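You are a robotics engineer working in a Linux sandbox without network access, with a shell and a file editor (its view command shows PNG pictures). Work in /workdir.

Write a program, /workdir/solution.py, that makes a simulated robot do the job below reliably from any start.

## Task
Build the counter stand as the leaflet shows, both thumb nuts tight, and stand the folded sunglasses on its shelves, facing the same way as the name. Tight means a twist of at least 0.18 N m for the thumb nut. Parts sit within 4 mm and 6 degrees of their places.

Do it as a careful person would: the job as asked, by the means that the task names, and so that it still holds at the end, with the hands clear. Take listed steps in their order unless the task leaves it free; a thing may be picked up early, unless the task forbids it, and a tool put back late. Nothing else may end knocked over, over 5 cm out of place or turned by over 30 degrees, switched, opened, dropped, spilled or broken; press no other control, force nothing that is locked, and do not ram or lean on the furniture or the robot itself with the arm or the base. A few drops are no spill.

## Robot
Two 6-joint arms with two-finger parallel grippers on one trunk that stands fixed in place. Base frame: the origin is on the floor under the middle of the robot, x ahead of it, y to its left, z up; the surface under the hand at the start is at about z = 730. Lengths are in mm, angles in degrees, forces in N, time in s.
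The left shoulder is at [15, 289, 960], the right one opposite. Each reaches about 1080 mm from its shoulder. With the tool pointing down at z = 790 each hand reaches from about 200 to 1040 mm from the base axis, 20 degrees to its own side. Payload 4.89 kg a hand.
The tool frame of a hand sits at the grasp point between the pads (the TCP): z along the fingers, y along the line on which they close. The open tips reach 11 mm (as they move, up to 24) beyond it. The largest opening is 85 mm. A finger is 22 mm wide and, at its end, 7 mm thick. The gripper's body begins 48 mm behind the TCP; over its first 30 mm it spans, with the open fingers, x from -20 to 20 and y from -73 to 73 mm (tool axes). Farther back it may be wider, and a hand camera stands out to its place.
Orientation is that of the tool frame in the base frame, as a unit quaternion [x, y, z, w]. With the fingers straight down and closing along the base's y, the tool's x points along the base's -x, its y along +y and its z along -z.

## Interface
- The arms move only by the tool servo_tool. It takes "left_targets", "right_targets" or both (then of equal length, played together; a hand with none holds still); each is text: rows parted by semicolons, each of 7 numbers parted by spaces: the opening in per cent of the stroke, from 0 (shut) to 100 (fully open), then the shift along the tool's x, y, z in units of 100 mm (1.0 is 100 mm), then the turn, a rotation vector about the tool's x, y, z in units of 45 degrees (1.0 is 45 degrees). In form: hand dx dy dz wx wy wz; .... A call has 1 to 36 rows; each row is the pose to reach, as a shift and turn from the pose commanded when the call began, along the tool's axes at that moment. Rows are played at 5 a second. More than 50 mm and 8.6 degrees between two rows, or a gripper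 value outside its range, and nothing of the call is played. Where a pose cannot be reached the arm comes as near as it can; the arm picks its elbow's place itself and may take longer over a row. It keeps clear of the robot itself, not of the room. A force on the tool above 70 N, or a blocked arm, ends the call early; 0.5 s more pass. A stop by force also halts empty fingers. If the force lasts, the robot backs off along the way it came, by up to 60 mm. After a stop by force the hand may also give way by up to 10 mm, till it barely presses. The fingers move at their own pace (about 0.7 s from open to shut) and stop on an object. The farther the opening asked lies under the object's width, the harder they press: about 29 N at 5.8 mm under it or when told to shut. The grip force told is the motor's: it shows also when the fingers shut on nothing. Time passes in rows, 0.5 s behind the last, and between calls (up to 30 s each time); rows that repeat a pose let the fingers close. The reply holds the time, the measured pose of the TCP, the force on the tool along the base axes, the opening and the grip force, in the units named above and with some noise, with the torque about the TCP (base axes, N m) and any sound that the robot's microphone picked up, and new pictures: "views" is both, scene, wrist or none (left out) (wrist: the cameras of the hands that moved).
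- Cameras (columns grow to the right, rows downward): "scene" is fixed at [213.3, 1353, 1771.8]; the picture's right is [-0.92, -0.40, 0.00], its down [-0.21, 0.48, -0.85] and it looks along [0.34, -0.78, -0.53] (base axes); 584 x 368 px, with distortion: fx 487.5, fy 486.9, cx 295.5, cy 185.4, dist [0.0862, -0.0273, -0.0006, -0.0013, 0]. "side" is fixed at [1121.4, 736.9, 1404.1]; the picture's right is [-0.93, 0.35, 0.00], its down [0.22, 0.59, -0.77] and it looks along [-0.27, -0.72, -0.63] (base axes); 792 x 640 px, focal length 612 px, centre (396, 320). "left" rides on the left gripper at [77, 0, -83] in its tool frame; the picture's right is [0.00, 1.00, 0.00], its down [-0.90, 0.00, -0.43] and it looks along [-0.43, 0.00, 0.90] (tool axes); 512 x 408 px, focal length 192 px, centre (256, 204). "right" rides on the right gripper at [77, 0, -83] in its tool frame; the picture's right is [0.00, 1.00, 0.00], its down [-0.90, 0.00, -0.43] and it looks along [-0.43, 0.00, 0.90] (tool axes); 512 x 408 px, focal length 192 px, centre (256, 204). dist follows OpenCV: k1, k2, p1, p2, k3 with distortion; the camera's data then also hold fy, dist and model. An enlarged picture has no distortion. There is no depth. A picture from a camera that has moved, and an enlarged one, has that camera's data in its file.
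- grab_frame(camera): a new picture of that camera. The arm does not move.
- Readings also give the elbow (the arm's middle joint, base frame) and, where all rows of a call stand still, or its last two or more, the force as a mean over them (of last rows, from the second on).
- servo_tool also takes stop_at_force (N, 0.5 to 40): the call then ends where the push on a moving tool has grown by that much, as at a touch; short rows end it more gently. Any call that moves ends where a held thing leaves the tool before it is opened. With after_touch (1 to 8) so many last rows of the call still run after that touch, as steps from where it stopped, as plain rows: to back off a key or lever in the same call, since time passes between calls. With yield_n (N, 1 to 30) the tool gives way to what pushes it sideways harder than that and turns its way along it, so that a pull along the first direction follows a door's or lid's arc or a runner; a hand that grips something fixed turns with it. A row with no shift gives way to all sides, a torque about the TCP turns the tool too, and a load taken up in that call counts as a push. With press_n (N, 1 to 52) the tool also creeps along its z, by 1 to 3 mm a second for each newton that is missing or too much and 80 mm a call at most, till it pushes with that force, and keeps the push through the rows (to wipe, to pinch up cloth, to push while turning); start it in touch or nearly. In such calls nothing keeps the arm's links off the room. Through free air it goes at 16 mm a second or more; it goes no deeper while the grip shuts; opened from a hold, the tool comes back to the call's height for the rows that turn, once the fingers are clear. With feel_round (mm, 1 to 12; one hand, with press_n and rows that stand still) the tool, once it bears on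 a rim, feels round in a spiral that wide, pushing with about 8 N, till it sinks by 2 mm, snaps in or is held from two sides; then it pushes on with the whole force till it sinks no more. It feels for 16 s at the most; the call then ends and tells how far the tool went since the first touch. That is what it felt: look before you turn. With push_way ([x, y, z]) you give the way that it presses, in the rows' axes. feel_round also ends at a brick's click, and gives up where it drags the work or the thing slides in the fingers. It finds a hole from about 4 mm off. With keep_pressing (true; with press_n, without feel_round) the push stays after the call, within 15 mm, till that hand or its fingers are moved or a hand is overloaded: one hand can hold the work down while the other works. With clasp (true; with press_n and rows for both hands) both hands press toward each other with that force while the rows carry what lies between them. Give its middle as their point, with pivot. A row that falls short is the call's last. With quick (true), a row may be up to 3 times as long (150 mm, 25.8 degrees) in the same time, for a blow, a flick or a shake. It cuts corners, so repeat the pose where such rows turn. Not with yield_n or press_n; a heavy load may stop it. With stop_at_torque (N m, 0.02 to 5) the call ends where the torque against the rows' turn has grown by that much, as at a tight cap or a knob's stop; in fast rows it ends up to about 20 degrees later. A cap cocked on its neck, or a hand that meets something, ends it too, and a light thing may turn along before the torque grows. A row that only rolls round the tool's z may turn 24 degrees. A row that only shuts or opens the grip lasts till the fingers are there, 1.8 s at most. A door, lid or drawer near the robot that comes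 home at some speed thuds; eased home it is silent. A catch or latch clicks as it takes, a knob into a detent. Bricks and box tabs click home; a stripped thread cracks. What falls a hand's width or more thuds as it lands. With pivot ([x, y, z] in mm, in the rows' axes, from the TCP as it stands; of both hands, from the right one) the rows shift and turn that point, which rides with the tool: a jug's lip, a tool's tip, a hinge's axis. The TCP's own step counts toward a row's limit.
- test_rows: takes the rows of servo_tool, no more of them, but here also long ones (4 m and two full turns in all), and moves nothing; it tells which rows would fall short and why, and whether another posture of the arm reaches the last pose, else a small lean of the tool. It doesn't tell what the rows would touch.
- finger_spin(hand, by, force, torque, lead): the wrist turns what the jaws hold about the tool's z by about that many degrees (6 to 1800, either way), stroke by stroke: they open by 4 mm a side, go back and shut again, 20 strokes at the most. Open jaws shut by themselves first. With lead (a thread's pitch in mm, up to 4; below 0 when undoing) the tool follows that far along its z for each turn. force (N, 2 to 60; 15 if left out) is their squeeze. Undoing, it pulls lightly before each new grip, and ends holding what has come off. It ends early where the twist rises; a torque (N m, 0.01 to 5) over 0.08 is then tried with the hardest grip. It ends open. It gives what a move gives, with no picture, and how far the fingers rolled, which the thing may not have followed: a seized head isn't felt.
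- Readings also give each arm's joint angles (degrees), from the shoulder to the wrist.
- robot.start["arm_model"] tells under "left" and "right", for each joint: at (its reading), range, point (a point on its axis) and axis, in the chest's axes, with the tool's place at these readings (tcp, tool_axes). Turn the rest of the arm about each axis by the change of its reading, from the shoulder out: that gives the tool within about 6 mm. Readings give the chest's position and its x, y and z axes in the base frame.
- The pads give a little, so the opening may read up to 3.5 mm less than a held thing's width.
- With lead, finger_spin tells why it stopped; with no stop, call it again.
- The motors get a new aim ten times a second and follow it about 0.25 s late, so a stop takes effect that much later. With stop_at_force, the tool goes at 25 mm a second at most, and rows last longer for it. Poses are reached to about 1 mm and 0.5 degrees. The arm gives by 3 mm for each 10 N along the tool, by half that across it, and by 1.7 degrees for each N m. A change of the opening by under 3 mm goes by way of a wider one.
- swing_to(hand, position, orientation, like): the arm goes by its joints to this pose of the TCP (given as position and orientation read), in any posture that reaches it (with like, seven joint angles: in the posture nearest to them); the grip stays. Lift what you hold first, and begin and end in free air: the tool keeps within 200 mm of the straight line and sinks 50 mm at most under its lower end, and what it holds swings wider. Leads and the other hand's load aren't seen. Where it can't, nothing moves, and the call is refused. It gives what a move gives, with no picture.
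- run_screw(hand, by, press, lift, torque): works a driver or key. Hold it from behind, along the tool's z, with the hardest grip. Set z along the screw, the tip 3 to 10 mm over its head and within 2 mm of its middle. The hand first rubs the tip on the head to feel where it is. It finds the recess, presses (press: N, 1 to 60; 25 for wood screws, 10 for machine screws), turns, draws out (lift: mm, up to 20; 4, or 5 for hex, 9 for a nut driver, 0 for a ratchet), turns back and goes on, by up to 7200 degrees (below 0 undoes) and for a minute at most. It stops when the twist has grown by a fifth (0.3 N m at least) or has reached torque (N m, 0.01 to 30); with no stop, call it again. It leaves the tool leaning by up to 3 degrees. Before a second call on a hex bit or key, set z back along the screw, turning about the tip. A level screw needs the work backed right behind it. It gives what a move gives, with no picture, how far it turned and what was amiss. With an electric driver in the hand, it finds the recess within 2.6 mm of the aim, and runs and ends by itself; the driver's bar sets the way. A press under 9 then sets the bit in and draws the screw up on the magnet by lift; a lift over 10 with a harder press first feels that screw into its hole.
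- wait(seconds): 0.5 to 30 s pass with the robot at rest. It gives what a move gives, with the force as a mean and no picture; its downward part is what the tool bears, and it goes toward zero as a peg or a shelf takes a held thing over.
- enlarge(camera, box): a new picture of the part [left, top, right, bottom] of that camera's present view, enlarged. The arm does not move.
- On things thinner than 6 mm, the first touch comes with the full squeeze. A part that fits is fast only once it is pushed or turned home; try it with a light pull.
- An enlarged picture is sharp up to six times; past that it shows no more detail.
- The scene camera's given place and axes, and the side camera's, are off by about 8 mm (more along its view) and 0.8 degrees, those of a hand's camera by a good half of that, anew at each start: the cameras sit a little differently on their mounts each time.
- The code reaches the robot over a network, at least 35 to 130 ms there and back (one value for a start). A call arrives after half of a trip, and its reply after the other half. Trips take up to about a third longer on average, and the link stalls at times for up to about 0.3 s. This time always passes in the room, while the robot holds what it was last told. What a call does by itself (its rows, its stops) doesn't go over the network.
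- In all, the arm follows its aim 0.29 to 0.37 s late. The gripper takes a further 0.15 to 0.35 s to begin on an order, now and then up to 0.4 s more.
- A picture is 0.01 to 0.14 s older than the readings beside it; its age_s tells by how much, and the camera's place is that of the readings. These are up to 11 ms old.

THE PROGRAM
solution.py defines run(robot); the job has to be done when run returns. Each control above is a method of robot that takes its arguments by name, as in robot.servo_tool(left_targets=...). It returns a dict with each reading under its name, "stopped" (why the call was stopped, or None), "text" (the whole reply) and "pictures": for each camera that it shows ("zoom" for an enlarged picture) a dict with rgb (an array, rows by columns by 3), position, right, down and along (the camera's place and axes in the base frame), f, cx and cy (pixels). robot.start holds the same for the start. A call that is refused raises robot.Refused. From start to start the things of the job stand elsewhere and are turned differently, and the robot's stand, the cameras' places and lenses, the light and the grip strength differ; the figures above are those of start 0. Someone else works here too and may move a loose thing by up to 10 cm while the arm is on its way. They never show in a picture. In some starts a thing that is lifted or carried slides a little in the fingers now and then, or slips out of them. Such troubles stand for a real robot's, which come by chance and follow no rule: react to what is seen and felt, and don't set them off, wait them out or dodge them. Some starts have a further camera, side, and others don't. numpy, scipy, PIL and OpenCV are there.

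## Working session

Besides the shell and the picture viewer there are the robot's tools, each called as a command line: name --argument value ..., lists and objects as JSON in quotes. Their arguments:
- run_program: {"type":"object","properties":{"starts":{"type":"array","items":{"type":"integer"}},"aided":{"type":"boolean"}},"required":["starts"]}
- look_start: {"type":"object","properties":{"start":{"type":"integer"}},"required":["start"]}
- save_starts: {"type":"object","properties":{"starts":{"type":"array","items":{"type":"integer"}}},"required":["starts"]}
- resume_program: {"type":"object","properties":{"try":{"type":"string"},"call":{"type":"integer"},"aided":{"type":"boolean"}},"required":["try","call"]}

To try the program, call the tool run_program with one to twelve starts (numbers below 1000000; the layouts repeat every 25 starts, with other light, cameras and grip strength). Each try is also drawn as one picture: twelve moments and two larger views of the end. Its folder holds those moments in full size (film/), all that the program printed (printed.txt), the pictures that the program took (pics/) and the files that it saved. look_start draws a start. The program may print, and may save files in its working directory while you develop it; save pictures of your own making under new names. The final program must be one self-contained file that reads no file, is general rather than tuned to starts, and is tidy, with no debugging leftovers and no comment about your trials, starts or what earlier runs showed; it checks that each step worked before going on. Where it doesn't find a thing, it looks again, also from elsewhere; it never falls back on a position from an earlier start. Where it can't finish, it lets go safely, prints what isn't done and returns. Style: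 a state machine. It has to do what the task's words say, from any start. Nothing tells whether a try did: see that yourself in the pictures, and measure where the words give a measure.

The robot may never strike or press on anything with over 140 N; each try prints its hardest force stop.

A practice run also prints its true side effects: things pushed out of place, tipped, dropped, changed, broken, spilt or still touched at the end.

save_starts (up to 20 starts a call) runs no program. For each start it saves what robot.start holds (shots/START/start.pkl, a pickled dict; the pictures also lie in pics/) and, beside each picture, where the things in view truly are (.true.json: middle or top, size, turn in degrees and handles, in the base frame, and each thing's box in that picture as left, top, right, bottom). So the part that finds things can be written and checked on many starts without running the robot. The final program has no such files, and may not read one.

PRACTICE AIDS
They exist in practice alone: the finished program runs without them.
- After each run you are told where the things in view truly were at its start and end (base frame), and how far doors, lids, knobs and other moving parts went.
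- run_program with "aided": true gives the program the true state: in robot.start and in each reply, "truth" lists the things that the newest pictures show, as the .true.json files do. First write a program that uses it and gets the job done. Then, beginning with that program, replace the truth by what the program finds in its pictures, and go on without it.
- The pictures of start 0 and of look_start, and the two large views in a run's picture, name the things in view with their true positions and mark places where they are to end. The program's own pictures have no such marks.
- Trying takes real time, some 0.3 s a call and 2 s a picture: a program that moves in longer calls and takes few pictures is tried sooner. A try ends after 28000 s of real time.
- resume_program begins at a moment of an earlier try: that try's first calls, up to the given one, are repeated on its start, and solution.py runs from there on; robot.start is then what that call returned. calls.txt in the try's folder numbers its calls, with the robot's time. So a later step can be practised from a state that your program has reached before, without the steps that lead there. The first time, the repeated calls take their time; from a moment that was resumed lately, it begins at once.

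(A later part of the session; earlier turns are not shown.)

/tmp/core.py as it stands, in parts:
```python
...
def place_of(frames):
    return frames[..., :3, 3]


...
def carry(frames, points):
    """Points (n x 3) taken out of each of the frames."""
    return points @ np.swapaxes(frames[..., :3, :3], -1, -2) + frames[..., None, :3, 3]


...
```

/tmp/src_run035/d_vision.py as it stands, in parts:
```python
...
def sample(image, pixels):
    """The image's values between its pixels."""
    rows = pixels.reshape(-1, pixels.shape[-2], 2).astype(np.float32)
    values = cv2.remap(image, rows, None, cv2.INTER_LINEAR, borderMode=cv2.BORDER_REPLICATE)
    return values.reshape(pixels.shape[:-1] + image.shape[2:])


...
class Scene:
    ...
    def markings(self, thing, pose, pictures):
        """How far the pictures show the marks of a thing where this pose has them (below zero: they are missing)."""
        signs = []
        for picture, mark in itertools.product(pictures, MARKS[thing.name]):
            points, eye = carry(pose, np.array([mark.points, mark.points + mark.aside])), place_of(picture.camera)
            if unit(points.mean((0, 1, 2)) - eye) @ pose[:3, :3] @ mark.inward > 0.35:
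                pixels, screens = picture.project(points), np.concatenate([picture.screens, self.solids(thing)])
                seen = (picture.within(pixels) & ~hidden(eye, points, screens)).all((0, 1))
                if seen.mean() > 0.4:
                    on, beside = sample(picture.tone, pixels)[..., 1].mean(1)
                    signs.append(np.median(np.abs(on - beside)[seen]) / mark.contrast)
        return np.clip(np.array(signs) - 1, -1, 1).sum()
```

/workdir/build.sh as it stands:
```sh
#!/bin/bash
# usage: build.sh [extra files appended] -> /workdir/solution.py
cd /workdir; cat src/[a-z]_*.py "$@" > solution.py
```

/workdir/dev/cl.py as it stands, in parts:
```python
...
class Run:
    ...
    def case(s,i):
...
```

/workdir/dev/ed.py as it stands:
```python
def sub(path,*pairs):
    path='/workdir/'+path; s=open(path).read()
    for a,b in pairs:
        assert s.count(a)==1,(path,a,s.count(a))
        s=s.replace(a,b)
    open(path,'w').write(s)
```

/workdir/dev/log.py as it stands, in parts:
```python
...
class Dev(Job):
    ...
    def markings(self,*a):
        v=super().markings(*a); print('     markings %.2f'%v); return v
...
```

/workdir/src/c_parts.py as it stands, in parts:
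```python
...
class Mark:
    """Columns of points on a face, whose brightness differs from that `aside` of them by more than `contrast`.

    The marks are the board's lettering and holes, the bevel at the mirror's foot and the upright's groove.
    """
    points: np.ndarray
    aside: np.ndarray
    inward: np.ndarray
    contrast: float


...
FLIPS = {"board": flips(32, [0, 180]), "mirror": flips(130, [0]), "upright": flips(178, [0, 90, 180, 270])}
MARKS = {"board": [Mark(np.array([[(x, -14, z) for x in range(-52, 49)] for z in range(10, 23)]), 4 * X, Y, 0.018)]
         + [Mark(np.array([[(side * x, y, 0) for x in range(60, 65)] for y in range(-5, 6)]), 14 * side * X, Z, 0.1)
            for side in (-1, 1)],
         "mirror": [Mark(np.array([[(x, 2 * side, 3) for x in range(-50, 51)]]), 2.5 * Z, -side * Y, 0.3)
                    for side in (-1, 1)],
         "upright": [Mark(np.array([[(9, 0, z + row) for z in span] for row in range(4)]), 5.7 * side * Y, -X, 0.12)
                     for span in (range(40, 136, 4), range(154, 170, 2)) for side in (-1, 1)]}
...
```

```bash
cd /workdir/dev; python3 - <<'E'
from ed import sub
sub('src/c_parts.py',
('''    aside: np.ndarray
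    inward''','''    aside: list
    inward'''),
('''MARKS = {"board": [Mark(np.array([[(x, -14, z) for x in range(-52, 49)] for z in range(10, 23)]), 4 * X, Y, 0.018)]
         + [Mark(np.array([[(side * x, y, 0) for x in range(60, 65)] for y in range(-5, 6)]), 14 * side * X, Z, 0.1)
''','''LETTERING = np.array([[(x, -14, z) for x in range(-52, 49)] for z in range(10, 23)])
MARKS = {"board": [Mark(LETTERING, [4 * X, -4 * X], Y, 0.03)]
         + [Mark(np.array([[(side * x, y, 0) for x in range(60, 65)] for y in range(-5, 6)]), [14 * side * X], Z, 0.1)
'''),
("]]), 2.5 * Z, -side","]]), [2.5 * Z], -side"),
("]), 5.7 * side * Y, -X","]), [5.7 * side * Y], -X"))
sub('src/d_vision.py',
('''            points, eye = carry(pose, np.array([mark.points, mark.points + mark.aside])), place_of(picture.camera)
''','''            points, eye = carry(pose, np.array([mark.points + by for by in [0] + mark.aside])), place_of(picture.camera)
'''),
('''                    on, beside = sample(picture.tone, pixels)[..., 1].mean(1)
                    signs.append(np.median(np.abs(on - beside)[seen]) / mark.contrast)''',
'''                    on, *beside = sample(picture.tone, pixels)[..., 1].mean(1)
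                    signs.append(np.median(np.abs(on - np.mean(beside, 0))[seen]) / mark.contrast)'''))
E
cd ..; awk 'length>120' src/*.py; grep -n "\.aside" src/*.py dev/log.py dev/fake.py; ./build.sh; cat > /tmp/let3.py <<'E'
import sys; sys.path[:0]=['/workdir','/workdir/dev']; sys.argv=sys.argv[:1]
from cl import *
import glob
for f in sorted(glob.glob('/workdir/runs/03[68]*/cases.pkl')):
    R=Run(f.split('/')[-2]); out=[]
    for i,c in enumerate(R.C):
        if c['shape'] in('board','mirror','upright') and c['state']=='identify' and c['kind']=='measure' and c['fit']['agreement']>.5 and len(out)<5:
            S,g,P,wo=R.case(i)
            out.append((c['shape'][0],i,[round(float(S.markings(wo[0],p,P)),1) for p in c['fit']['pose']@FLIPS[c['shape']]]))
    print(f.split('/')[-2][-3:],out)
E
cd dev; python3 /tmp/let3.py; cd ..; ./build.sh dev/log.py && time python3 dev/fake.py '[0]' | tail -5
```

```text
src/d_vision.py:616:            points, eye = carry(pose, np.array([mark.points + by for by in [0] + mark.aside])), place_of(picture.camera)
import 0.6
460 [('b', 96, [2.0, 0.0, -3.4, -1.4])]
500 [('b', 91, [2.0, 0.0, -2.8, -0.8])]
501 [('b', 102, [1.0, 0.0, -2.8, -1.8])]
502 [('b', 101, [2.0, 0.0, -3.7, -1.7])]
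503 [('b', 100, [-0.8, 1.0, -2.8, -4.6])]
504 [('b', 120, [-1.6, 0.0, -3.8, -5.4])]
505 [('b', 95, [1.0, 0.0, -2.9, -1.9])]
506 [('b', 99, [-0.9, 1.0, -1.8, -3.7])]
507 [('b', 96, [-1.6, 0.0, -3.7, -5.3])]
508 [('b', 96, [-0.8, 1.0, -2.7, -4.5])]
509 [('b', 100, [0.0, 2.0, -1.7, -3.7])]
510 [('b', 101, [2.0, 0.0, -3.5, -1.5])]
512 [('b', 96, [2.0, 0.0, -2.7, -0.7]), ('b', 105, [-0.8, -2.8, 0.0, 2.0])]
513 [('b', 103, [-0.8, 0.0, -2.4, -3.2]), ('b', 112, [-3.6, -1.9, 0.0, -1.6]), ('b', 115, [0.0, -1.6, -3.5, -1.9])]
514 [('b', 147, [2.0, 0.0, -3.7, -1.7]), ('b', 156, [4.0, 2.0, -0.5, 1.5])]
515 [('b', 107, [0.0, 1.0, -2.8, -3.8]), ('b', 116, [2.0, 4.0, 2.0, 0.0])]
516 [('b', 97, [0.0, 1.0, -1.8, -2.8]), ('b', 106, [-1.6, 0.0, 2.0, 0.4])]
517 [('b', 111, [2.0, 0.0, -2.8, -0.8]), ('b', 121, [0.0, -1.6, -3.7, -2.0]), ('b', 130, [-3.5, -1.8, 0.0, -1.7])]
518 [('b', 106, [2.0, 0.0, -3.7, -1.7]), ('b', 111, [2.0, 0.0, -3.8, -1.8]), ('b', 121, [-1.2, 0.0, 3.0, 1.8])]
519 [('b', 101, [-0.8, 0.0, -3.6, -4.4]), ('b', 110, [0.3, -1.7, 0.0, 2.0])]
520 [('b', 101, [-1.6, 0.0, -2.6, -4.2]), ('b', 110, [-3.7, -3.7, 0.0, 0.0]), ('b', 111, [-2.7, -2.7, 0.0, 0.0]), ('b', 112, [-3.9, -3.9, 0.0, 0.0]), ('b', 113, [-2.8, -2.8, 0.0, 0.0])]
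521 [('b', 100, [0.0, 1.0, -2.8, -3.8]), ('b', 110, [0.9, -0.1, 2.0, 3.0])]
522 [('b', 112, [2.0, 0.0, -2.7, -0.7]), ('b', 122, [3.0, 1.0, 0.0, 2.0])]
523 [('b', 96, [-0.8, 1.0, -2.5, -4.3]), ('b', 106, [-2.3, -1.3, 1.0, 0.0])]
import 0.5
0 done 12 t 782 calls 339 pics 100 cpu 16 [] {11: 612} []
real	0m16.556s
user	0m16.610s
sys	0m0.111s
```

```bash
cd /workdir; cat dev/t3.py; cat dev/pl.py; cat dev/lg.sh; ./build.sh; time timeout 170 python3 dev/t3.py 'range(25)' | cut -c1-260
```

```text
from off import *
class FR:
    def __init__(s,st): s.start=st
def mkcell(s):
    c=Cell(FR(start(s))); c.things=things(s)
    pts=np.concatenate([carry(t.pose,t.shape.corners) for t in c.things])[:,:2].astype(np.float32)
    c.table_outline=cv2.convexHull(np.float32([(600,-720),(1300,-720),(1300,520),(600,520)]))
    c.table_front=600.
    c.things.append(Thing('easel',frame((1020,265,730),(0,0,-92))))
    return c
if __name__=='__main__':
  for s in eval(sys.argv[1]):
    c=mkcell(s); left=list(c.things); out=[]; t0=time.time()
    for st in STEPS:
        ps=[(Planner(c,th,st).from_table(),th) for th in left if th.name==st.name]
        p,th=min(ps,key=lambda x:x[0].cost if x[0] else 999)
        left.remove(th)
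        out.append('%s%s%s%.1f'%(p.arm.name[0].upper(),{'seat':'','put down':'-put','hand over':'-hand%d'%p.pose[0,3],'slide':'-slide'}[p.action],'*'*(not np.allclose(p.grip.skew,np.eye(4))),p.cost) if p else '[%s NONE]'%st.name)
        th.pose=c.foot.pose@st.seat
    print(s,' '.join(out),'%.1fs'%(time.time()-t0),flush=True)
import sys,pickle,time; sys.path[:0]=['/workdir','/workdir/dev']
from solution import *
import solution as S
np.set_printoptions(precision=1,suppress=True,linewidth=170)
def state(run,name,k=-1):
    C,_=pickle.load(open(f'/workdir/runs/038_start{run}/cases.pkl','rb'))
    c=[c for c in C if c['kind']=='find' and c['shape']==name and c['state']=='search' and c['fit']['agreement']>.25][k]
    class R: start=pickle.load(open(f'/workdir/shots/{run%25}/start.pkl','rb'))
    j=Job(R); j.things=[Thing(n,p) for n,p,w in c['things']]; j.table_outline=c['outline']; j.table_front=float(c['outline'][:,0,0].min())
    t=j.named(name)[0]; t.pose=c['fit']['pose']; j.thing=t; j.step=[s for s in STEPS if s.name==name][0]
    return j,t
CASES=[(515,'orange glasses'),(516,'orange glasses'),(516,'white glasses'),(520,'orange glasses'),(521,'orange glasses'),(521,'white glasses')]
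def one(a):
    r,n=a; j,t=state(r,n); t0=time.time(); P=Planner(j,t,j.step); out=[]
    for g in P.grip_sets():
        pk=P.picks(g); out.append((len(g),{a.name:len(v[0]) for a,v in pk.items()}))
    p=P.from_table(); loc=carry(inv(j.foot.pose),t.corners)
    if p and p.action=='slide':
        d=p.pose@inv(upper_face(t)); t.pose=d@t.pose; q=Planner(j,t,j.step).from_table(); out=[place_of(d),p.grip.cost,q and (q.arm.name,q.action,round(q.cost,1),q.grip.width)]
    return (r,n,loc.min(0),loc.max(0),t.pose[2,:3],out,p and (p.arm.name,p.action,round(p.cost,1),p.grip.spot,p.grip.width,round(p.grip.slant),p.grip.slack),'%.0fs'%(time.time()-t0))
if __name__=='__main__':
    from multiprocessing import Pool
    for o in Pool(3).map(one,CASES): print(*o)
#!/bin/bash
grep -v '^\.$' /workdir/runs/$1/printed.txt | grep -v '^ *$' | grep -v stop_at_torque | cut -c1-170
import 0.6
0 R0.1 L0.1 R0.1 R0.8 R0.4 R1.1 L0.2 L0.2 L1.5 R-put*5.5 R0.4 R0.7 3.2s
1 L0.7 L0.1 R0.1 R0.3 R0.5 L1.3 L0.3 L0.1 L0.4 R-put2.9 R1.2 R2.9 2.4s
2 R0.1 L0.0 R0.1 R1.0 R0.4 R0.6 L0.3 L0.0 L0.1 R0.5 R0.7 R1.4 2.4s
3 L0.1 R0.3 R0.3 R-put2.4 R0.6 R0.6 L0.4 R0.7 L-hand6903.6 R-put2.6 R0.4 R0.4 4.5s
4 L0.2 R0.1 R0.1 R2.4 R0.4 R1.5 R0.3 L2.1 L2.2 R-put*5.1 R0.4 R-put2.6 3.4s
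5 L0.1 R0.1 R0.3 R1.3 R0.6 R1.0 L0.4 R0.4 L-hand6903.2 R-put4.0 R0.4 R0.4 5.4s
6 L0.1 R0.0 R0.3 R0.1 R1.0 R0.4 R0.7 R0.1 R2.2 R-put2.5 R0.4 R0.4 4.3s
7 L0.0 L0.1 R0.3 R0.1 R1.4 R0.4 L0.2 L0.4 L-hand6903.6 R-put*5.1 L0.4 R0.4 5.4s
8 L0.1 R0.1 R0.5 R0.4 R0.8 R1.0 L0.2 R0.3 L-hand6903.9 R-put3.6 L0.4 R0.4 3.9s
9 R0.3 L0.1 R0.1 R-put4.0 R0.4 R1.1 L0.2 L0.1 L0.4 R-put*6.1 R0.4 R1.1 4.0s
10 L0.0 L0.1 R0.1 R-put3.0 R0.5 R0.4 L0.1 L0.3 L0.4 R*2.6 L0.7 R0.4 4.7s
11 L0.0 L0.1 R0.1 R-put2.9 L0.4 R0.4 L0.1 L0.3 L0.4 R-put2.1 L0.4 R0.4 4.8s
12 L0.0 L0.1 R0.5 R0.6 L0.6 R0.6 L0.2 L0.4 L1.5 R-put*6.5 L0.4 R0.4 2.7s
13 L0.0 R0.2 R0.3 R0.6 R0.8 R0.4 L0.4 R0.8 L-hand6904.4 R-put3.3 L0.4 R0.4 5.1s
14 L0.1 L0.1 R0.3 R-put3.4 R0.4 R1.4 L0.1 L0.0 L0.2 R*2.9 R0.4 L-put2.3 4.0s
15 L0.1 R0.1 R0.3 R0.3 R1.0 R0.6 L0.6 R0.4 L13.0 R-put4.1 R0.4 R0.4 3.2s
16 L0.0 L0.1 R0.6 R-put2.4 L0.6 R0.4 L0.2 L0.2 L-hand6902.7 R-put*6.2 L0.4 R0.6 5.7s
17 R0.3 R0.0 R1.4 R0.5 R4.0 R0.4 L-hand6902.7 R1.1 L-hand6902.4 R*5.5 R1.0 R0.4 6.6s
18 L0.1 R0.3 R0.3 R-put2.6 R0.7 R0.4 L0.4 L1.1 L-hand690*10.3 R0.4 R0.4 R0.4 4.3s
19 L0.1 L0.1 R-put2.3 R-put2.4 L0.4 R0.4 L0.1 L0.3 L1.4 R0.4 L0.7 R0.4 3.6s
20 L0.1 L0.1 R0.3 L-put3.7 L0.4 R0.4 L0.2 L0.4 L-hand6903.6 R*4.3 L0.5 R0.4 7.1s
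21 L0.1 R0.3 R0.5 R-put2.4 L0.6 R0.4 L0.4 L0.8 L-hand6903.8 R1.1 L0.4 R0.4 5.2s
22 L0.7 L0.1 R0.6 R1.3 R0.4 R0.6 L0.3 L0.1 L0.4 R1.0 R0.4 L2.1 3.5s
23 L0.1 R0.1 R0.1 R0.3 R0.4 R0.8 L0.4 R0.3 L-hand6902.4 R0.8 R0.4 R*2.4 5.0s
24 L0.1 L0.1 R0.2 R0.1 L0.4 R0.4 L0.1 L0.3 L*2.4 R-put*6.8 R0.9 R0.4 4.0s
real	1m49.362s
user	1m48.572s
sys	0m0.387s
```

```bash
cd /workdir; ./build.sh dev/log.py dev/drop.py; echo >> solution.py; echo 'KEEP=[0,1,2,3,10,11]; DROPS=[10,11]' >> solution.py
```

```text
(no output)
```

run_program --starts '[515,516,520,521]' --aided true

```text
start 515: the program ran to its end; ended at 822 s after 393 calls; force stops 0; side effects: none; picture: runs/039_start515/film.png
truly, at the start (base frame, mm): concrete foot middle [893.0, -100.0, 748.0], turned -78.0 degrees; short maple post middle [697.0, 288.0, 787.0], turned -93.0 degrees; small shelf middle [765.0, -440.0, 740.0], turned -58.0 degrees; sample sunglasses middle [733.0, 62.0, 752.0], turned -77.0 degrees; long maple post middle [692.0, 199.0, 814.0], turned -93.0 degrees; small shelf middle [951.0, -414.0, 740.0], turned -105.0 degrees; sample sunglasses middle [678.0, -145.0, 751.0], turned -130.0 degrees; grooved upright middle [772.0, 284.0, 825.0], turned -93.0 degrees; grooved upright middle [767.0, 195.0, 825.0], turned 87.0 degrees; mirror panel middle [848.0, 235.0, 801.0], turned -93.0 degrees; name board middle [1099.0, -220.0, 746.0], turned -156.0 degrees; thumb nut middle [725.0, -268.0, 738.0], turned -16.0 degrees; thumb nut middle [673.0, -311.0, 738.0], turned 138.0 degrees; drilled block middle [766.0, 240.0, 743.0], turned -93.0 degrees; orange sample sunglasses left temple middle [741.0, 68.0, 757.0], turned to 88.0 degrees (shut 88.0, open 0.0);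 orange sample sunglasses right temple middle [747.0, 62.0, 757.0], turned to 87.6 degrees (shut 88.0, open 0.0)
truly, at the end (base frame, mm): concrete foot middle [893.0, -100.0, 748.0], turned -78.0 degrees; short maple post middle [867.0, -15.0, 789.0], turned -168.0 degrees; small shelf middle [846.0, -20.0, 817.0], turned -78.0 degrees; sample sunglasses middle [826.0, -25.0, 834.0], turned -77.0 degrees; long maple post middle [904.0, -187.0, 816.0], turned -78.0 degrees; small shelf middle [882.0, -192.0, 872.0], turned -78.0 degrees; sample sunglasses middle [862.0, -197.0, 889.0], turned -77.0 degrees; grooved upright middle [772.0, 284.0, 825.0], turned -93.0 degrees; grooved upright middle [767.0, 195.0, 825.0], turned 87.0 degrees; mirror panel middle [848.0, 235.0, 801.0], turned -93.0 degrees; name board middle [1099.0, -220.0, 746.0], turned -156.0 degrees; thumb nut middle [725.0, -268.0, 738.0], turned -16.0 degrees; thumb nut middle [673.0, -311.0, 738.0], turned 138.0 degrees
truly, parts that move: orange sample sunglasses left temple turns from 88 (shut) to 0 (open) degrees: 88 at the start, 88 to 88 on the way, 88 at the end; orange sample sunglasses right temple turns from 88 (shut) to 0 (open) degrees: 87.6 at the start, 87.6 to 88 on the way, 87.6 at the end; white sample sunglasses right temple turns from 88 (shut) to 0 (open) degrees: 87.6 at the start, 87.6 to 88 on the way, 87.6 at the end; white sample sunglasses left temple turns from 88 (shut) to 0 (open) degrees: 88 at the start, 88 to 88 on the way, 88 at the end
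                                                                                                                                                                                                                                                                                                                                                                                                                                                                                                                                                                                                                                                                                                                                                                                                                                                                                                                                                                                                                                                                                                                                                                                                                                                                                                                                                                                                                                                                                                                                                                                                                                                                                                                                                                                                                                                                                                                                                                                                                                                                                                                                                                                                                                                                                                                                                                                                                 
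t=822 done 6/12 rss 248 cpu 108
312 DROP orange glasses at [794.3 -43.3 836.8]
366 slide orange glasses
444 slide orange glasses
638 DROP white glasses at [ 765.4 -198.9  894.2]

start 516: the program ran to its end; ended at 703 s after 368 calls; force stops 0; side effects: none; picture: runs/039_start516/film.png
truly, at the start (base frame, mm): concrete foot middle [822.0, 32.0, 748.0], turned -101.0 degrees; short maple post middle [756.0, 418.0, 787.0], turned -107.0 degrees; small shelf middle [1040.0, -257.0, 740.0], turned -19.0 degrees; sample sunglasses middle [658.0, 61.0, 752.0], turned -59.0 degrees; long maple post middle [730.0, 332.0, 814.0], turned -107.0 degrees; small shelf middle [824.0, -283.0, 740.0], turned -86.0 degrees; sample sunglasses middle [675.0, -116.0, 751.0], turned -77.0 degrees; grooved upright middle [828.0, 396.0, 825.0], turned -107.0 degrees; grooved upright middle [802.0, 310.0, 825.0], turned 73.0 degrees; mirror panel middle [890.0, 331.0, 801.0], turned -107.0 degrees; name board middle [1022.0, -82.0, 746.0], turned -64.0 degrees; thumb nut middle [673.0, -244.0, 738.0], turned 36.0 degrees; thumb nut middle [883.0, -437.0, 738.0], turned -110.0 degrees; orange sample sunglasses left temple middle [663.0, 69.0, 757.0], turned to 88.0 degrees (shut 88.0, open 0.0); orange sample sunglasses right temple middle [672.0, 65.0, 757.0], turned to 87.6 degrees (shut 88.0, open 0.0); white sample sunglasses right temple middle [689.0, -117.0, 756.0], turned to 87.6 degrees (shut 88.0, open 0.0)
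truly, at the end (base frame, mm): concrete foot middle [822.0, 32.0, 748.0], turned -101.0 degrees; short maple post middle [833.0, 119.0, 789.0], turned -101.0 degrees; small shelf middle [775.0, -49.0, 872.0], turned -101.0 degrees; sample sunglasses middle [790.0, 128.0, 834.0], turned -100.0 degrees; long maple post middle [797.0, -53.0, 816.0], turned 169.0 degrees; small shelf middle [812.0, 124.0, 817.0], turned -102.0 degrees; sample sunglasses middle [754.0, -45.0, 888.0], turned -102.0 degrees; grooved upright middle [828.0, 396.0, 825.0], turned -107.0 degrees; grooved upright middle [802.0, 310.0, 825.0], turned 73.0 degrees; mirror panel middle [890.0, 331.0, 801.0], turned -107.0 degrees; name board middle [1022.0, -82.0, 746.0], turned -64.0 degrees; thumb nut middle [673.0, -244.0, 738.0], turned 36.0 degrees; thumb nut middle [883.0, -437.0, 738.0], turned -110.0 degrees
truly, parts that move: orange sample sunglasses left temple turns from 88 (shut) to 0 (open) degrees: 88 at the start, 88 to 88 on the way, 88 at the end; orange sample sunglasses right temple turns from 88 (shut) to 0 (open) degrees: 87.6 at the start, 87.6 to 88 on the way, 87.6 at the end; white sample sunglasses right temple turns from 88 (shut) to 0 (open) degrees: 87.6 at the start, 87.6 to 88 on the way, 87.6 at the end; white sample sunglasses left temple turns from 88 (shut) to 0 (open) degrees: 88 at the start, 88 to 88 on the way, 88 at the end
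                                                                                                                                                                                                                                                                                                                                                                                                                                                                                                                                                                                                                                                                                                                                                                                                                                                                                                                                                                                                                                                                                                                                                                                                                                                                                                                                                                                                                                                                                                                                                                                                                                                                                                                                                                                                                                                                                                                                                                                                                                                                                                                                                                                                                                                                                                                                                                                                                                                                       
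t=703 done 6/12 rss 247 cpu 78
361 DROP orange glasses at [753.9 143.4 838.1]
531 DROP white glasses at [673.6 -47.2 875.3]

start 520: the program ran to its end; ended at 928 s after 453 calls; force stops 0; side effects: none; picture: runs/039_start520/film.png
truly, at the start (base frame, mm): concrete foot middle [842.0, -26.0, 748.0], turned -92.0 degrees; short maple post middle [684.0, 345.0, 787.0], turned -63.0 degrees; small shelf middle [1003.0, -6.0, 740.0], turned 88.0 degrees; sample sunglasses middle [635.0, 68.0, 752.0], turned -88.0 degrees; long maple post middle [724.0, 264.0, 814.0], turned -63.0 degrees; small shelf middle [777.0, -383.0, 740.0], turned 78.0 degrees; sample sunglasses middle [677.0, -12.0, 751.0], turned -84.0 degrees; grooved upright middle [751.0, 378.0, 825.0], turned -63.0 degrees; grooved upright middle [791.0, 298.0, 825.0], turned 117.0 degrees; mirror panel middle [842.0, 373.0, 801.0], turned -63.0 degrees; name board middle [1009.0, -194.0, 746.0], turned 124.0 degrees; thumb nut middle [734.0, 21.0, 738.0], turned 91.0 degrees; thumb nut middle [649.0, -266.0, 738.0], turned 174.0 degrees; drilled block middle [769.0, 336.0, 743.0], turned -63.0 degrees; white sample sunglasses right temple middle [692.0, -14.0, 756.0], turned to 87.6 degrees (shut 88.0, open 0.0); white sample sunglasses left temple middle [685.0, -7.0, 756.0], turned to 88.0 degrees (shut 88.0, open 0.0)
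truly, at the end (base frame, mm): concrete foot middle [842.0, -26.0, 748.0], turned -92.0 degrees; short maple post middle [838.0, 62.0, 789.0], turned -92.0 degrees; small shelf middle [808.0, -114.0, 872.0], turned -92.0 degrees; sample sunglasses middle [793.0, 67.0, 834.0], turned -90.0 degrees; long maple post middle [831.0, -114.0, 816.0], turned -92.0 degrees; small shelf middle [816.0, 63.0, 817.0], turned -92.0 degrees; sample sunglasses middle [788.0, -113.0, 889.0], turned -92.0 degrees; grooved upright middle [751.0, 378.0, 825.0], turned -63.0 degrees; grooved upright middle [791.0, 298.0, 825.0], turned 117.0 degrees; mirror panel middle [842.0, 373.0, 801.0], turned -63.0 degrees; name board middle [1009.0, -194.0, 746.0], turned 124.0 degrees; thumb nut middle [734.0, 21.0, 738.0], turned 91.0 degrees; thumb nut middle [649.0, -266.0, 738.0], turned 174.0 degrees
truly, parts that move: white sample sunglasses right temple turns from 88 (shut) to 0 (open) degrees: 87.6 at the start, 82 to 88 on the way, 87.6 at the end; white sample sunglasses left temple turns from 88 (shut) to 0 (open) degrees: 88 at the start, 88 to 88 on the way, 88 at the end; orange sample sunglasses right temple turns from 88 (shut) to 0 (open) degrees: 87.6 at the start, 87.6 to 88 on the way, 87.6 at the end; orange sample sunglasses left temple turns from 88 (shut) to 0 (open) degrees: 88 at the start, 88 to 88 on the way, 88 at the end
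                                                                                                                                                                                                                                                                                                                                                                                                                                                                                                                                                                                                                                                                                                                                                                                                                                                                                                                                                                                                                                                                                                                                                                                                                                                                                                                                                                                                                                                                                                                                                                                                                                                                                                                                                                                                                                                                                                                                                                                                                                                                                                                                                                                                                                                                                                                                                                                       
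t=928 done 6/12 rss 301 cpu 131
372 DROP orange glasses at [755.6  71.5 858.9]
430 slide orange glasses
588 mount: the orange glasses has shifted in the hand
663 DROP white glasses at [747.9 -59.3 931.3]

start 521: the program ran to its end; ended at 966 s after 443 calls; force stops 0; side effects: none; picture: runs/039_start521/film.png
truly, at the start (base frame, mm): concrete foot middle [859.0, -79.0, 748.0], turned -92.0 degrees; short maple post middle [784.0, 283.0, 787.0], turned -78.0 degrees; small shelf middle [1051.0, -166.0, 740.0], turned 14.0 degrees; sample sunglasses middle [671.0, -4.0, 752.0], turned -76.0 degrees; long maple post middle [802.0, 195.0, 814.0], turned -78.0 degrees; small shelf middle [858.0, -347.0, 740.0], turned 93.0 degrees; sample sunglasses middle [742.0, -313.0, 751.0], turned -95.0 degrees; grooved upright middle [858.0, 298.0, 825.0], turned -78.0 degrees; grooved upright middle [876.0, 210.0, 825.0], turned 102.0 degrees; mirror panel middle [944.0, 270.0, 801.0], turned -78.0 degrees; name board middle [800.0, -534.0, 746.0], turned -44.0 degrees; thumb nut middle [749.0, -181.0, 738.0], turned 154.0 degrees; thumb nut middle [681.0, -314.0, 738.0], turned 48.0 degrees; white sample sunglasses left temple middle [751.0, -310.0, 756.0], turned to 88.0 degrees (shut 88.0, open 0.0); white sample sunglasses right temple middle [756.0, -319.0, 756.0], turned to 87.6 degrees (shut 88.0, open 0.0)
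truly, at the end (base frame, mm): concrete foot middle [859.0, -79.0, 748.0], turned -92.0 degrees; short maple post middle [855.0, 10.0, 789.0], turned 178.0 degrees; small shelf middle [826.0, -165.0, 872.0], turned -92.0 degrees; sample sunglasses middle [813.0, 11.0, 834.0], turned -91.0 degrees; long maple post middle [848.0, -166.0, 816.0], turned -2.0 degrees; small shelf middle [834.0, 10.0, 817.0], turned -92.0 degrees; sample sunglasses middle [806.0, -165.0, 889.0], turned -92.0 degrees; grooved upright middle [858.0, 298.0, 825.0], turned -78.0 degrees; grooved upright middle [876.0, 210.0, 825.0], turned 102.0 degrees; mirror panel middle [944.0, 270.0, 801.0], turned -78.0 degrees; name board middle [800.0, -534.0, 746.0], turned -44.0 degrees; thumb nut middle [749.0, -180.0, 738.0], turned 151.0 degrees; thumb nut middle [681.0, -314.0, 738.0], turned 48.0 degrees
truly, parts that move: white sample sunglasses left temple turns from 88 (shut) to 0 (open) degrees: 88 at the start, 87.9 to 88 on the way, 88 at the end; white sample sunglasses right temple turns from 88 (shut) to 0 (open) degrees: 87.6 at the start, 87.3 to 88 on the way, 87.6 at the end; orange sample sunglasses right temple turns from 88 (shut) to 0 (open) degrees: 87.6 at the start, 87.5 to 88 on the way, 87.6 at the end; orange sample sunglasses left temple turns from 88 (shut) to 0 (open) degrees: 88 at the start, 87.9 to 88 on the way, 88 at the end
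                                                                                                                                                                                                                                                                                                                                                                                                                                                                                                                                                                                                                                                                                                                                                                                                                                                                                                                                                                                                                                                                                                                                                                                                                                                                                                                                                                                                                                                                                                                                                                                                                                                                                                                                                                                                                                                                                                                                                                                                                                                                                                                                                                                                                                                                                                                                                              
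t=966 done 6/12 rss 298 cpu 158
264 take: the shelf is no longer between the fingers
407 DROP orange glasses at [764.6  39.9 890.6]
557 DROP white glasses at [ 743.9 -314.5  914.2]
700 slide white glasses
776 slide white glasses
```

```bash
cd /workdir; cat src/a_geometry.py src/b_arm.py | head -290
```

```text
"""Builds the counter stand and stands the sunglasses on it.

Lengths are in mm, angles in degrees, forces in N. A frame is a 4 x 4 matrix; a box is the
matrix that maps the cube [-1, 1]^3 onto it. Leading array axes broadcast throughout.
"""
import copy
import functools
import itertools
import re
from dataclasses import dataclass, field, replace

import cv2
import numpy as np
from scipy.spatial import ConvexHull
from scipy.spatial.transform import Rotation

# ---------------------------------------------------------------------------- geometry

X, Y, Z = np.eye(3)
CUBE = np.array(list(itertools.product((-1.0, 1.0), repeat=3)))
inv = np.linalg.inv


def frame(place=(0, 0, 0), turn=(0, 0, 0)):
    """Frames from places and rotation vectors."""
    place, turn = np.broadcast_arrays(np.asarray(place, float), np.asarray(turn, float))
    axes = Rotation.from_rotvec(np.radians(turn).reshape(-1, 3)).as_matrix()
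    out = np.zeros(place.shape[:-1] + (4, 4))
    out[..., :3, :3] = axes.reshape(place.shape[:-1] + (3, 3))
    out[..., :3, 3] = place
    out[..., 3, 3] = 1
    return out


def about(axis, angles):
    return frame(turn=np.multiply.outer(angles, axis))


def along(axis, lengths):
    return frame(np.multiply.outer(lengths, axis))


def frame_of_axes(place, x, y, z):
    out = frame(place)
    out[:3, :3] = Rotation.from_matrix(np.column_stack([x, y, z])).as_matrix()
    return out


def place_of(frames):
    return frames[..., :3, 3]


def turn_of(frames):
    vectors = Rotation.from_matrix(frames[..., :3, :3].reshape(-1, 3, 3)).as_rotvec()
    return np.degrees(vectors).reshape(frames.shape[:-2] + (3,))


def length(vectors):
    return np.linalg.norm(vectors, axis=-1)


def unit(vectors):
    return vectors / np.maximum(length(vectors), 1e-9)[..., None]


def apart(a, b):
    """Distance and angle between frames."""
    step = inv(a) @ b
    return length(place_of(step)), length(turn_of(step))


def close(a, b, distance, angle):
    return np.all(np.less(apart(a, b), (distance, angle)))


def blend(a, b, shares):
    """Frames on the straight way from a to b."""
    step = inv(a) @ b
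    return a @ frame(np.multiply.outer(shares, place_of(step)), np.multiply.outer(shares, turn_of(step)))


def carry(frames, points):
    """Points (n x 3) taken out of each of the frames."""
    return points @ np.swapaxes(frames[..., :3, :3], -1, -2) + frames[..., None, :3, 3]


def box(*spans):
    """A box from its span along each axis: (low, high), or half its size about zero."""
    low, high = np.array([s if np.ndim(s) else (-s, s) for s in spans], float).T
    out = np.diag([*(high - low) / 2, 1.0])
    out[:3, 3] = (low + high) / 2
    return out


def bar(start, end, half_width, half_thickness):
    """A box between two points (y, z), half_width wide along x."""
    dy, dz = np.subtract(end, start)
    lie = frame((0, *start), X * np.degrees(np.arctan2(dz, dy)))
    return lie @ box(half_width, (0, np.hypot(dy, dz)), half_thickness)


def clearance(groups, obstacles, enough=30.0):
    """The least gap between each group of boxes and the obstacles, at most `enough`."""
    shape, groups = groups.shape[:-3], groups.reshape((-1,) + groups.shape[-3:])
    least = np.full(len(groups), float(enough))
    if not len(groups) or not len(obstacles):
        return least.reshape(shape)
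    middle, extent = place_of(groups), np.abs(groups[..., :3, :3]).sum(-1) + enough
    for obstacle in obstacles:
        spread = np.abs(obstacle[:3, :3]).sum(-1)
        group, member = np.nonzero((np.abs(middle - obstacle[:3, 3]) < extent + spread).all(-1))
        if len(group):
            np.minimum.at(least, group, gap(groups[group, member], obstacle))
    return least.reshape(shape)


def gap(boxes, other):
    """The gaps between boxes and one other box, by separating axes (below zero: overlap)."""
    half = length(other[:3, :3].T)
    axes = other[:3, :3] / half
    offset = (place_of(boxes) - other[:3, 3]) @ axes
    edges = np.swapaxes(boxes[:, :3, :3], 1, 2) @ axes
    own = unit(edges)
    fixed = np.broadcast_to(np.eye(3), own.shape)
    normals = np.concatenate([own, fixed, unit(np.cross(own[:, :, None], fixed[:, None])).reshape(-1, 9, 3)], 1)
    gaps = (np.abs(normals @ offset[..., None])[..., 0] - np.abs(normals) @ half
            - np.abs(normals @ np.swapaxes(edges, 1, 2)).sum(-1))
    return np.where(length(normals) > 0.5, gaps, -np.inf).max(1)


def first_hit(starts, rays, boxes):
    """After how many of its own lengths each ray meets a box (inf: never)."""
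    nearest = np.full(np.broadcast_shapes(starts.shape, rays.shape)[:-1], np.inf)
    for inverse in inv(boxes):
        origin, way = carry(inverse, starts), rays @ inverse[:3, :3].T
        way = np.where(np.abs(way) < 1e-9, 1e-9, way)
        low, high = (-1 - origin) / way, (1 - origin) / way
        enter, leave = np.maximum(np.minimum(low, high).max(-1), 0), np.maximum(low, high).min(-1)
        nearest = np.where(enter < leave, np.minimum(nearest, enter), nearest)
    return nearest


def hidden(eyes, points, boxes, slack=0.8):
    """Whether boxes lie between each eye and the points, ending over `slack` short of them."""
    rays = eyes[..., None, :] - points
    return first_hit(points + slack * unit(rays), rays, boxes) < 1


def grown(boxes, margin):
    out = boxes.copy()
    out[..., :3, :3] *= 1 + margin / np.linalg.norm(boxes[..., :3, :3], axis=-2, keepdims=True)
    return out


# ---------------------------------------------------------------------------- the arms

UPPER_ARM, FOREARM, WRIST_OFFSET, WRIST_LINK, HAND_LENGTH = 425.0, 392.0, 134.0, 100.0, 242.0
JOINT_LOW = np.array([-120, -70, 12, -55, 18, -170])
JOINT_HIGH = np.array([120, 105, 155, 262, 162, 170])
STROKE = 85.0
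TABLE_HEIGHT = 730.0
CAMERA_MOUNT = frame_of_axes((77, 0, -83), Y, (-0.9027, 0, -0.4303), (-0.4303, 0, 0.9027))
TRUNK = box((-150, 150), 520, (0, 820))


def finger_reach(opening):
    """How far the finger tips stand beyond the TCP."""
    return np.sqrt(57.15 ** 2 - (opening / 2 - 5.5) ** 2) - 32.85


@functools.cache
def gripper_boxes(opening):
    """The gripper in the tool frame; the two pads come first."""
    y, tip = opening / 2, finger_reach(opening)
    knuckle = (57 + 0.07 * opening, -63 - 0.28 * opening)
    finger = np.array([box(11, (y, y + 7), (tip - 38, tip)),
                       bar((y + 7, tip - 24), (y + 24, tip - 51), 13, 5),
                       box(14, (y + 1, y + 30), (tip - 57, tip - 40)),
                       bar((y + 25, tip - 51), knuckle, 14, 7),
                       bar((13, -77), (y + 7, tip - 46), 20, 6)])
    fingers = np.stack([finger, about(Z, 180) @ finger], 1).reshape(-1, 4, 4)
    body = [box(20, 63, (-92, -62)), box(31, 36, (-80, -60)), box(38, 42, (-150, -78)),
            box((-56, -30), 18, (-124, -84)), box((37, 75), 8, (-130, -102)), CAMERA_MOUNT @ box(15, 15, (-30, -3))]
    return np.concatenate([fingers, body])


class Arm:
    """One arm: its kinematics, its readings and the pose that it was last told.

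    `load` is the thing in its hand, `grip` the grip meant for it and `hold` the tool's frame as seen in the thing's.
    `errors` are the shift and turn of its camera on the mount.
    """

    def __init__(self, name, start):
        self.name = name
        self.side = 1 if name == "left" else -1
        chest = np.round(start["chest position"])
        self.base = chest + start["arm_model"][name]["point"][0]
        self.errors = np.zeros(6)
        self.table_tone = np.zeros(3, np.float32)
        self.landmarks = []
        self.load = self.grip = self.hold = None
        self.read(start)
        self.command = self.tool
        self.opening = STROKE

    def read(self, reply):
        def value(key):
            return np.array(reply[f"{self.name}_{key}"], float)

        self.tool = frame(value("position"), np.degrees(Rotation.from_quat(value("orientation")).as_rotvec()))
        self.joints = np.delete(value("joint angles"), 2)
        self.width, self.squeeze = float(value("gripper_width")), float(value("finger_force"))
        self.leaning = bool(re.search(f"the {self.name} .* leant on", reply["text"]))

    @property
    def holding(self):
        return self.width > 1.5 and self.squeeze > 2.5

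    def turn_load(self, turn):
        """Takes the load to be turned within its own outline."""
        self.hold, self.grip = inv(turn) @ self.hold, replace(self.grip, tool=inv(turn) @ self.grip.tool)

    def follow_slide(self):
        """Takes the load to have slid to a grip near by that is as wide as the fingers now stand, if there is one."""
        for grip in self.load.shape.grips:
            if abs(grip.width - self.width) < 2 and close(grip.tool, self.hold, 45, 8):
                self.grip, self.hold = grip, grip.tool
                return

    def solve(self, tools):
        """Joint angles for tool frames, and their distance from the limits (below zero: out of reach)."""
        x, z = tools[..., :3, 0], tools[..., :3, 2]
        wrist = place_of(tools) - HAND_LENGTH * z - self.base
        radius = np.maximum(length(wrist[..., :2]), WRIST_OFFSET + 1)
        heading = np.arctan2(wrist[..., 1], wrist[..., 0]) + self.side * np.arcsin(WRIST_OFFSET / radius)
        ahead = np.stack([np.cos(heading), np.sin(heading), 0 * heading], -1)
        bend = np.arccos(np.clip(-self.side * (z * np.cross(Z, ahead)).sum(-1), -1, 1))
        pitch = np.arctan2(-z[..., 2], (z * ahead).sum(-1))
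        link = np.sin(pitch)[..., None] * ahead + np.cos(pitch)[..., None] * Z
        rest = wrist - WRIST_LINK * link
        out, up = (rest * ahead).sum(-1), rest[..., 2]
        cosine = (out ** 2 + up ** 2 - UPPER_ARM ** 2 - FOREARM ** 2) / (2 * UPPER_ARM * FOREARM)
        elbow = np.arccos(np.clip(cosine, -1, 1))
        shoulder = np.arctan2(out, up) - np.arctan2(FOREARM * np.sin(elbow), UPPER_ARM + FOREARM * np.cos(elbow))
        roll = np.arctan2(self.side * (np.cross(link, x) * z).sum(-1), -(link * x).sum(-1))
        joints = np.degrees(np.stack([-self.side * heading, shoulder, elbow,
                                      shoulder + elbow + np.pi / 2 - pitch, bend, roll], -1))
        return joints, np.minimum(joints - JOINT_LOW, JOINT_HIGH - joints).min(-1)

    def links(self, joints):
        """The tool frames for joint angles, and the boxes of the arm's links."""
        q, s = np.moveaxis(joints, -1, 0), self.side
        upper = frame(self.base) @ about(Z, -s * q[0]) @ about(Y, q[1])
        fore = upper @ along(Z, UPPER_ARM) @ about(Y, q[2])
        wrist = fore @ along(Z, FOREARM) @ about(Y, 90 - q[3])
        hand = wrist @ frame((0, -s * WRIST_OFFSET, WRIST_LINK)) @ about(Z, s * (q[4] - 90)) @ about(Y, 90)
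        tools = hand @ about(Z, -s * q[5]) @ along(Z, HAND_LENGTH)
        inward = along(Y, -s * WRIST_OFFSET)
        boxes = [upper @ inward @ box(62, 68, (-60, UPPER_ARM + 60)), fore @ box(62, 68, 62),
                 fore @ box(64, 64, (0, FOREARM + 56)), wrist @ box(46, 75, 46),
                 wrist @ inward @ box(44, 52, (-62, 60)), hand @ box(44, 44, (-62, 95))]
        return tools, np.stack(boxes, -3)

    def boxes(self, joints, hand_boxes):
        """The boxes of the arm's links and of what rides on its tool frame."""
        tools, links = self.links(joints)
        return np.concatenate([links, tools[..., None, :, :] @ hand_boxes], -3)

    def body(self):
        """The boxes of the arm and its gripper as they stand."""
        return self.boxes(self.solve(self.tool)[0], gripper_boxes(min(round(self.width), STROKE)))
```

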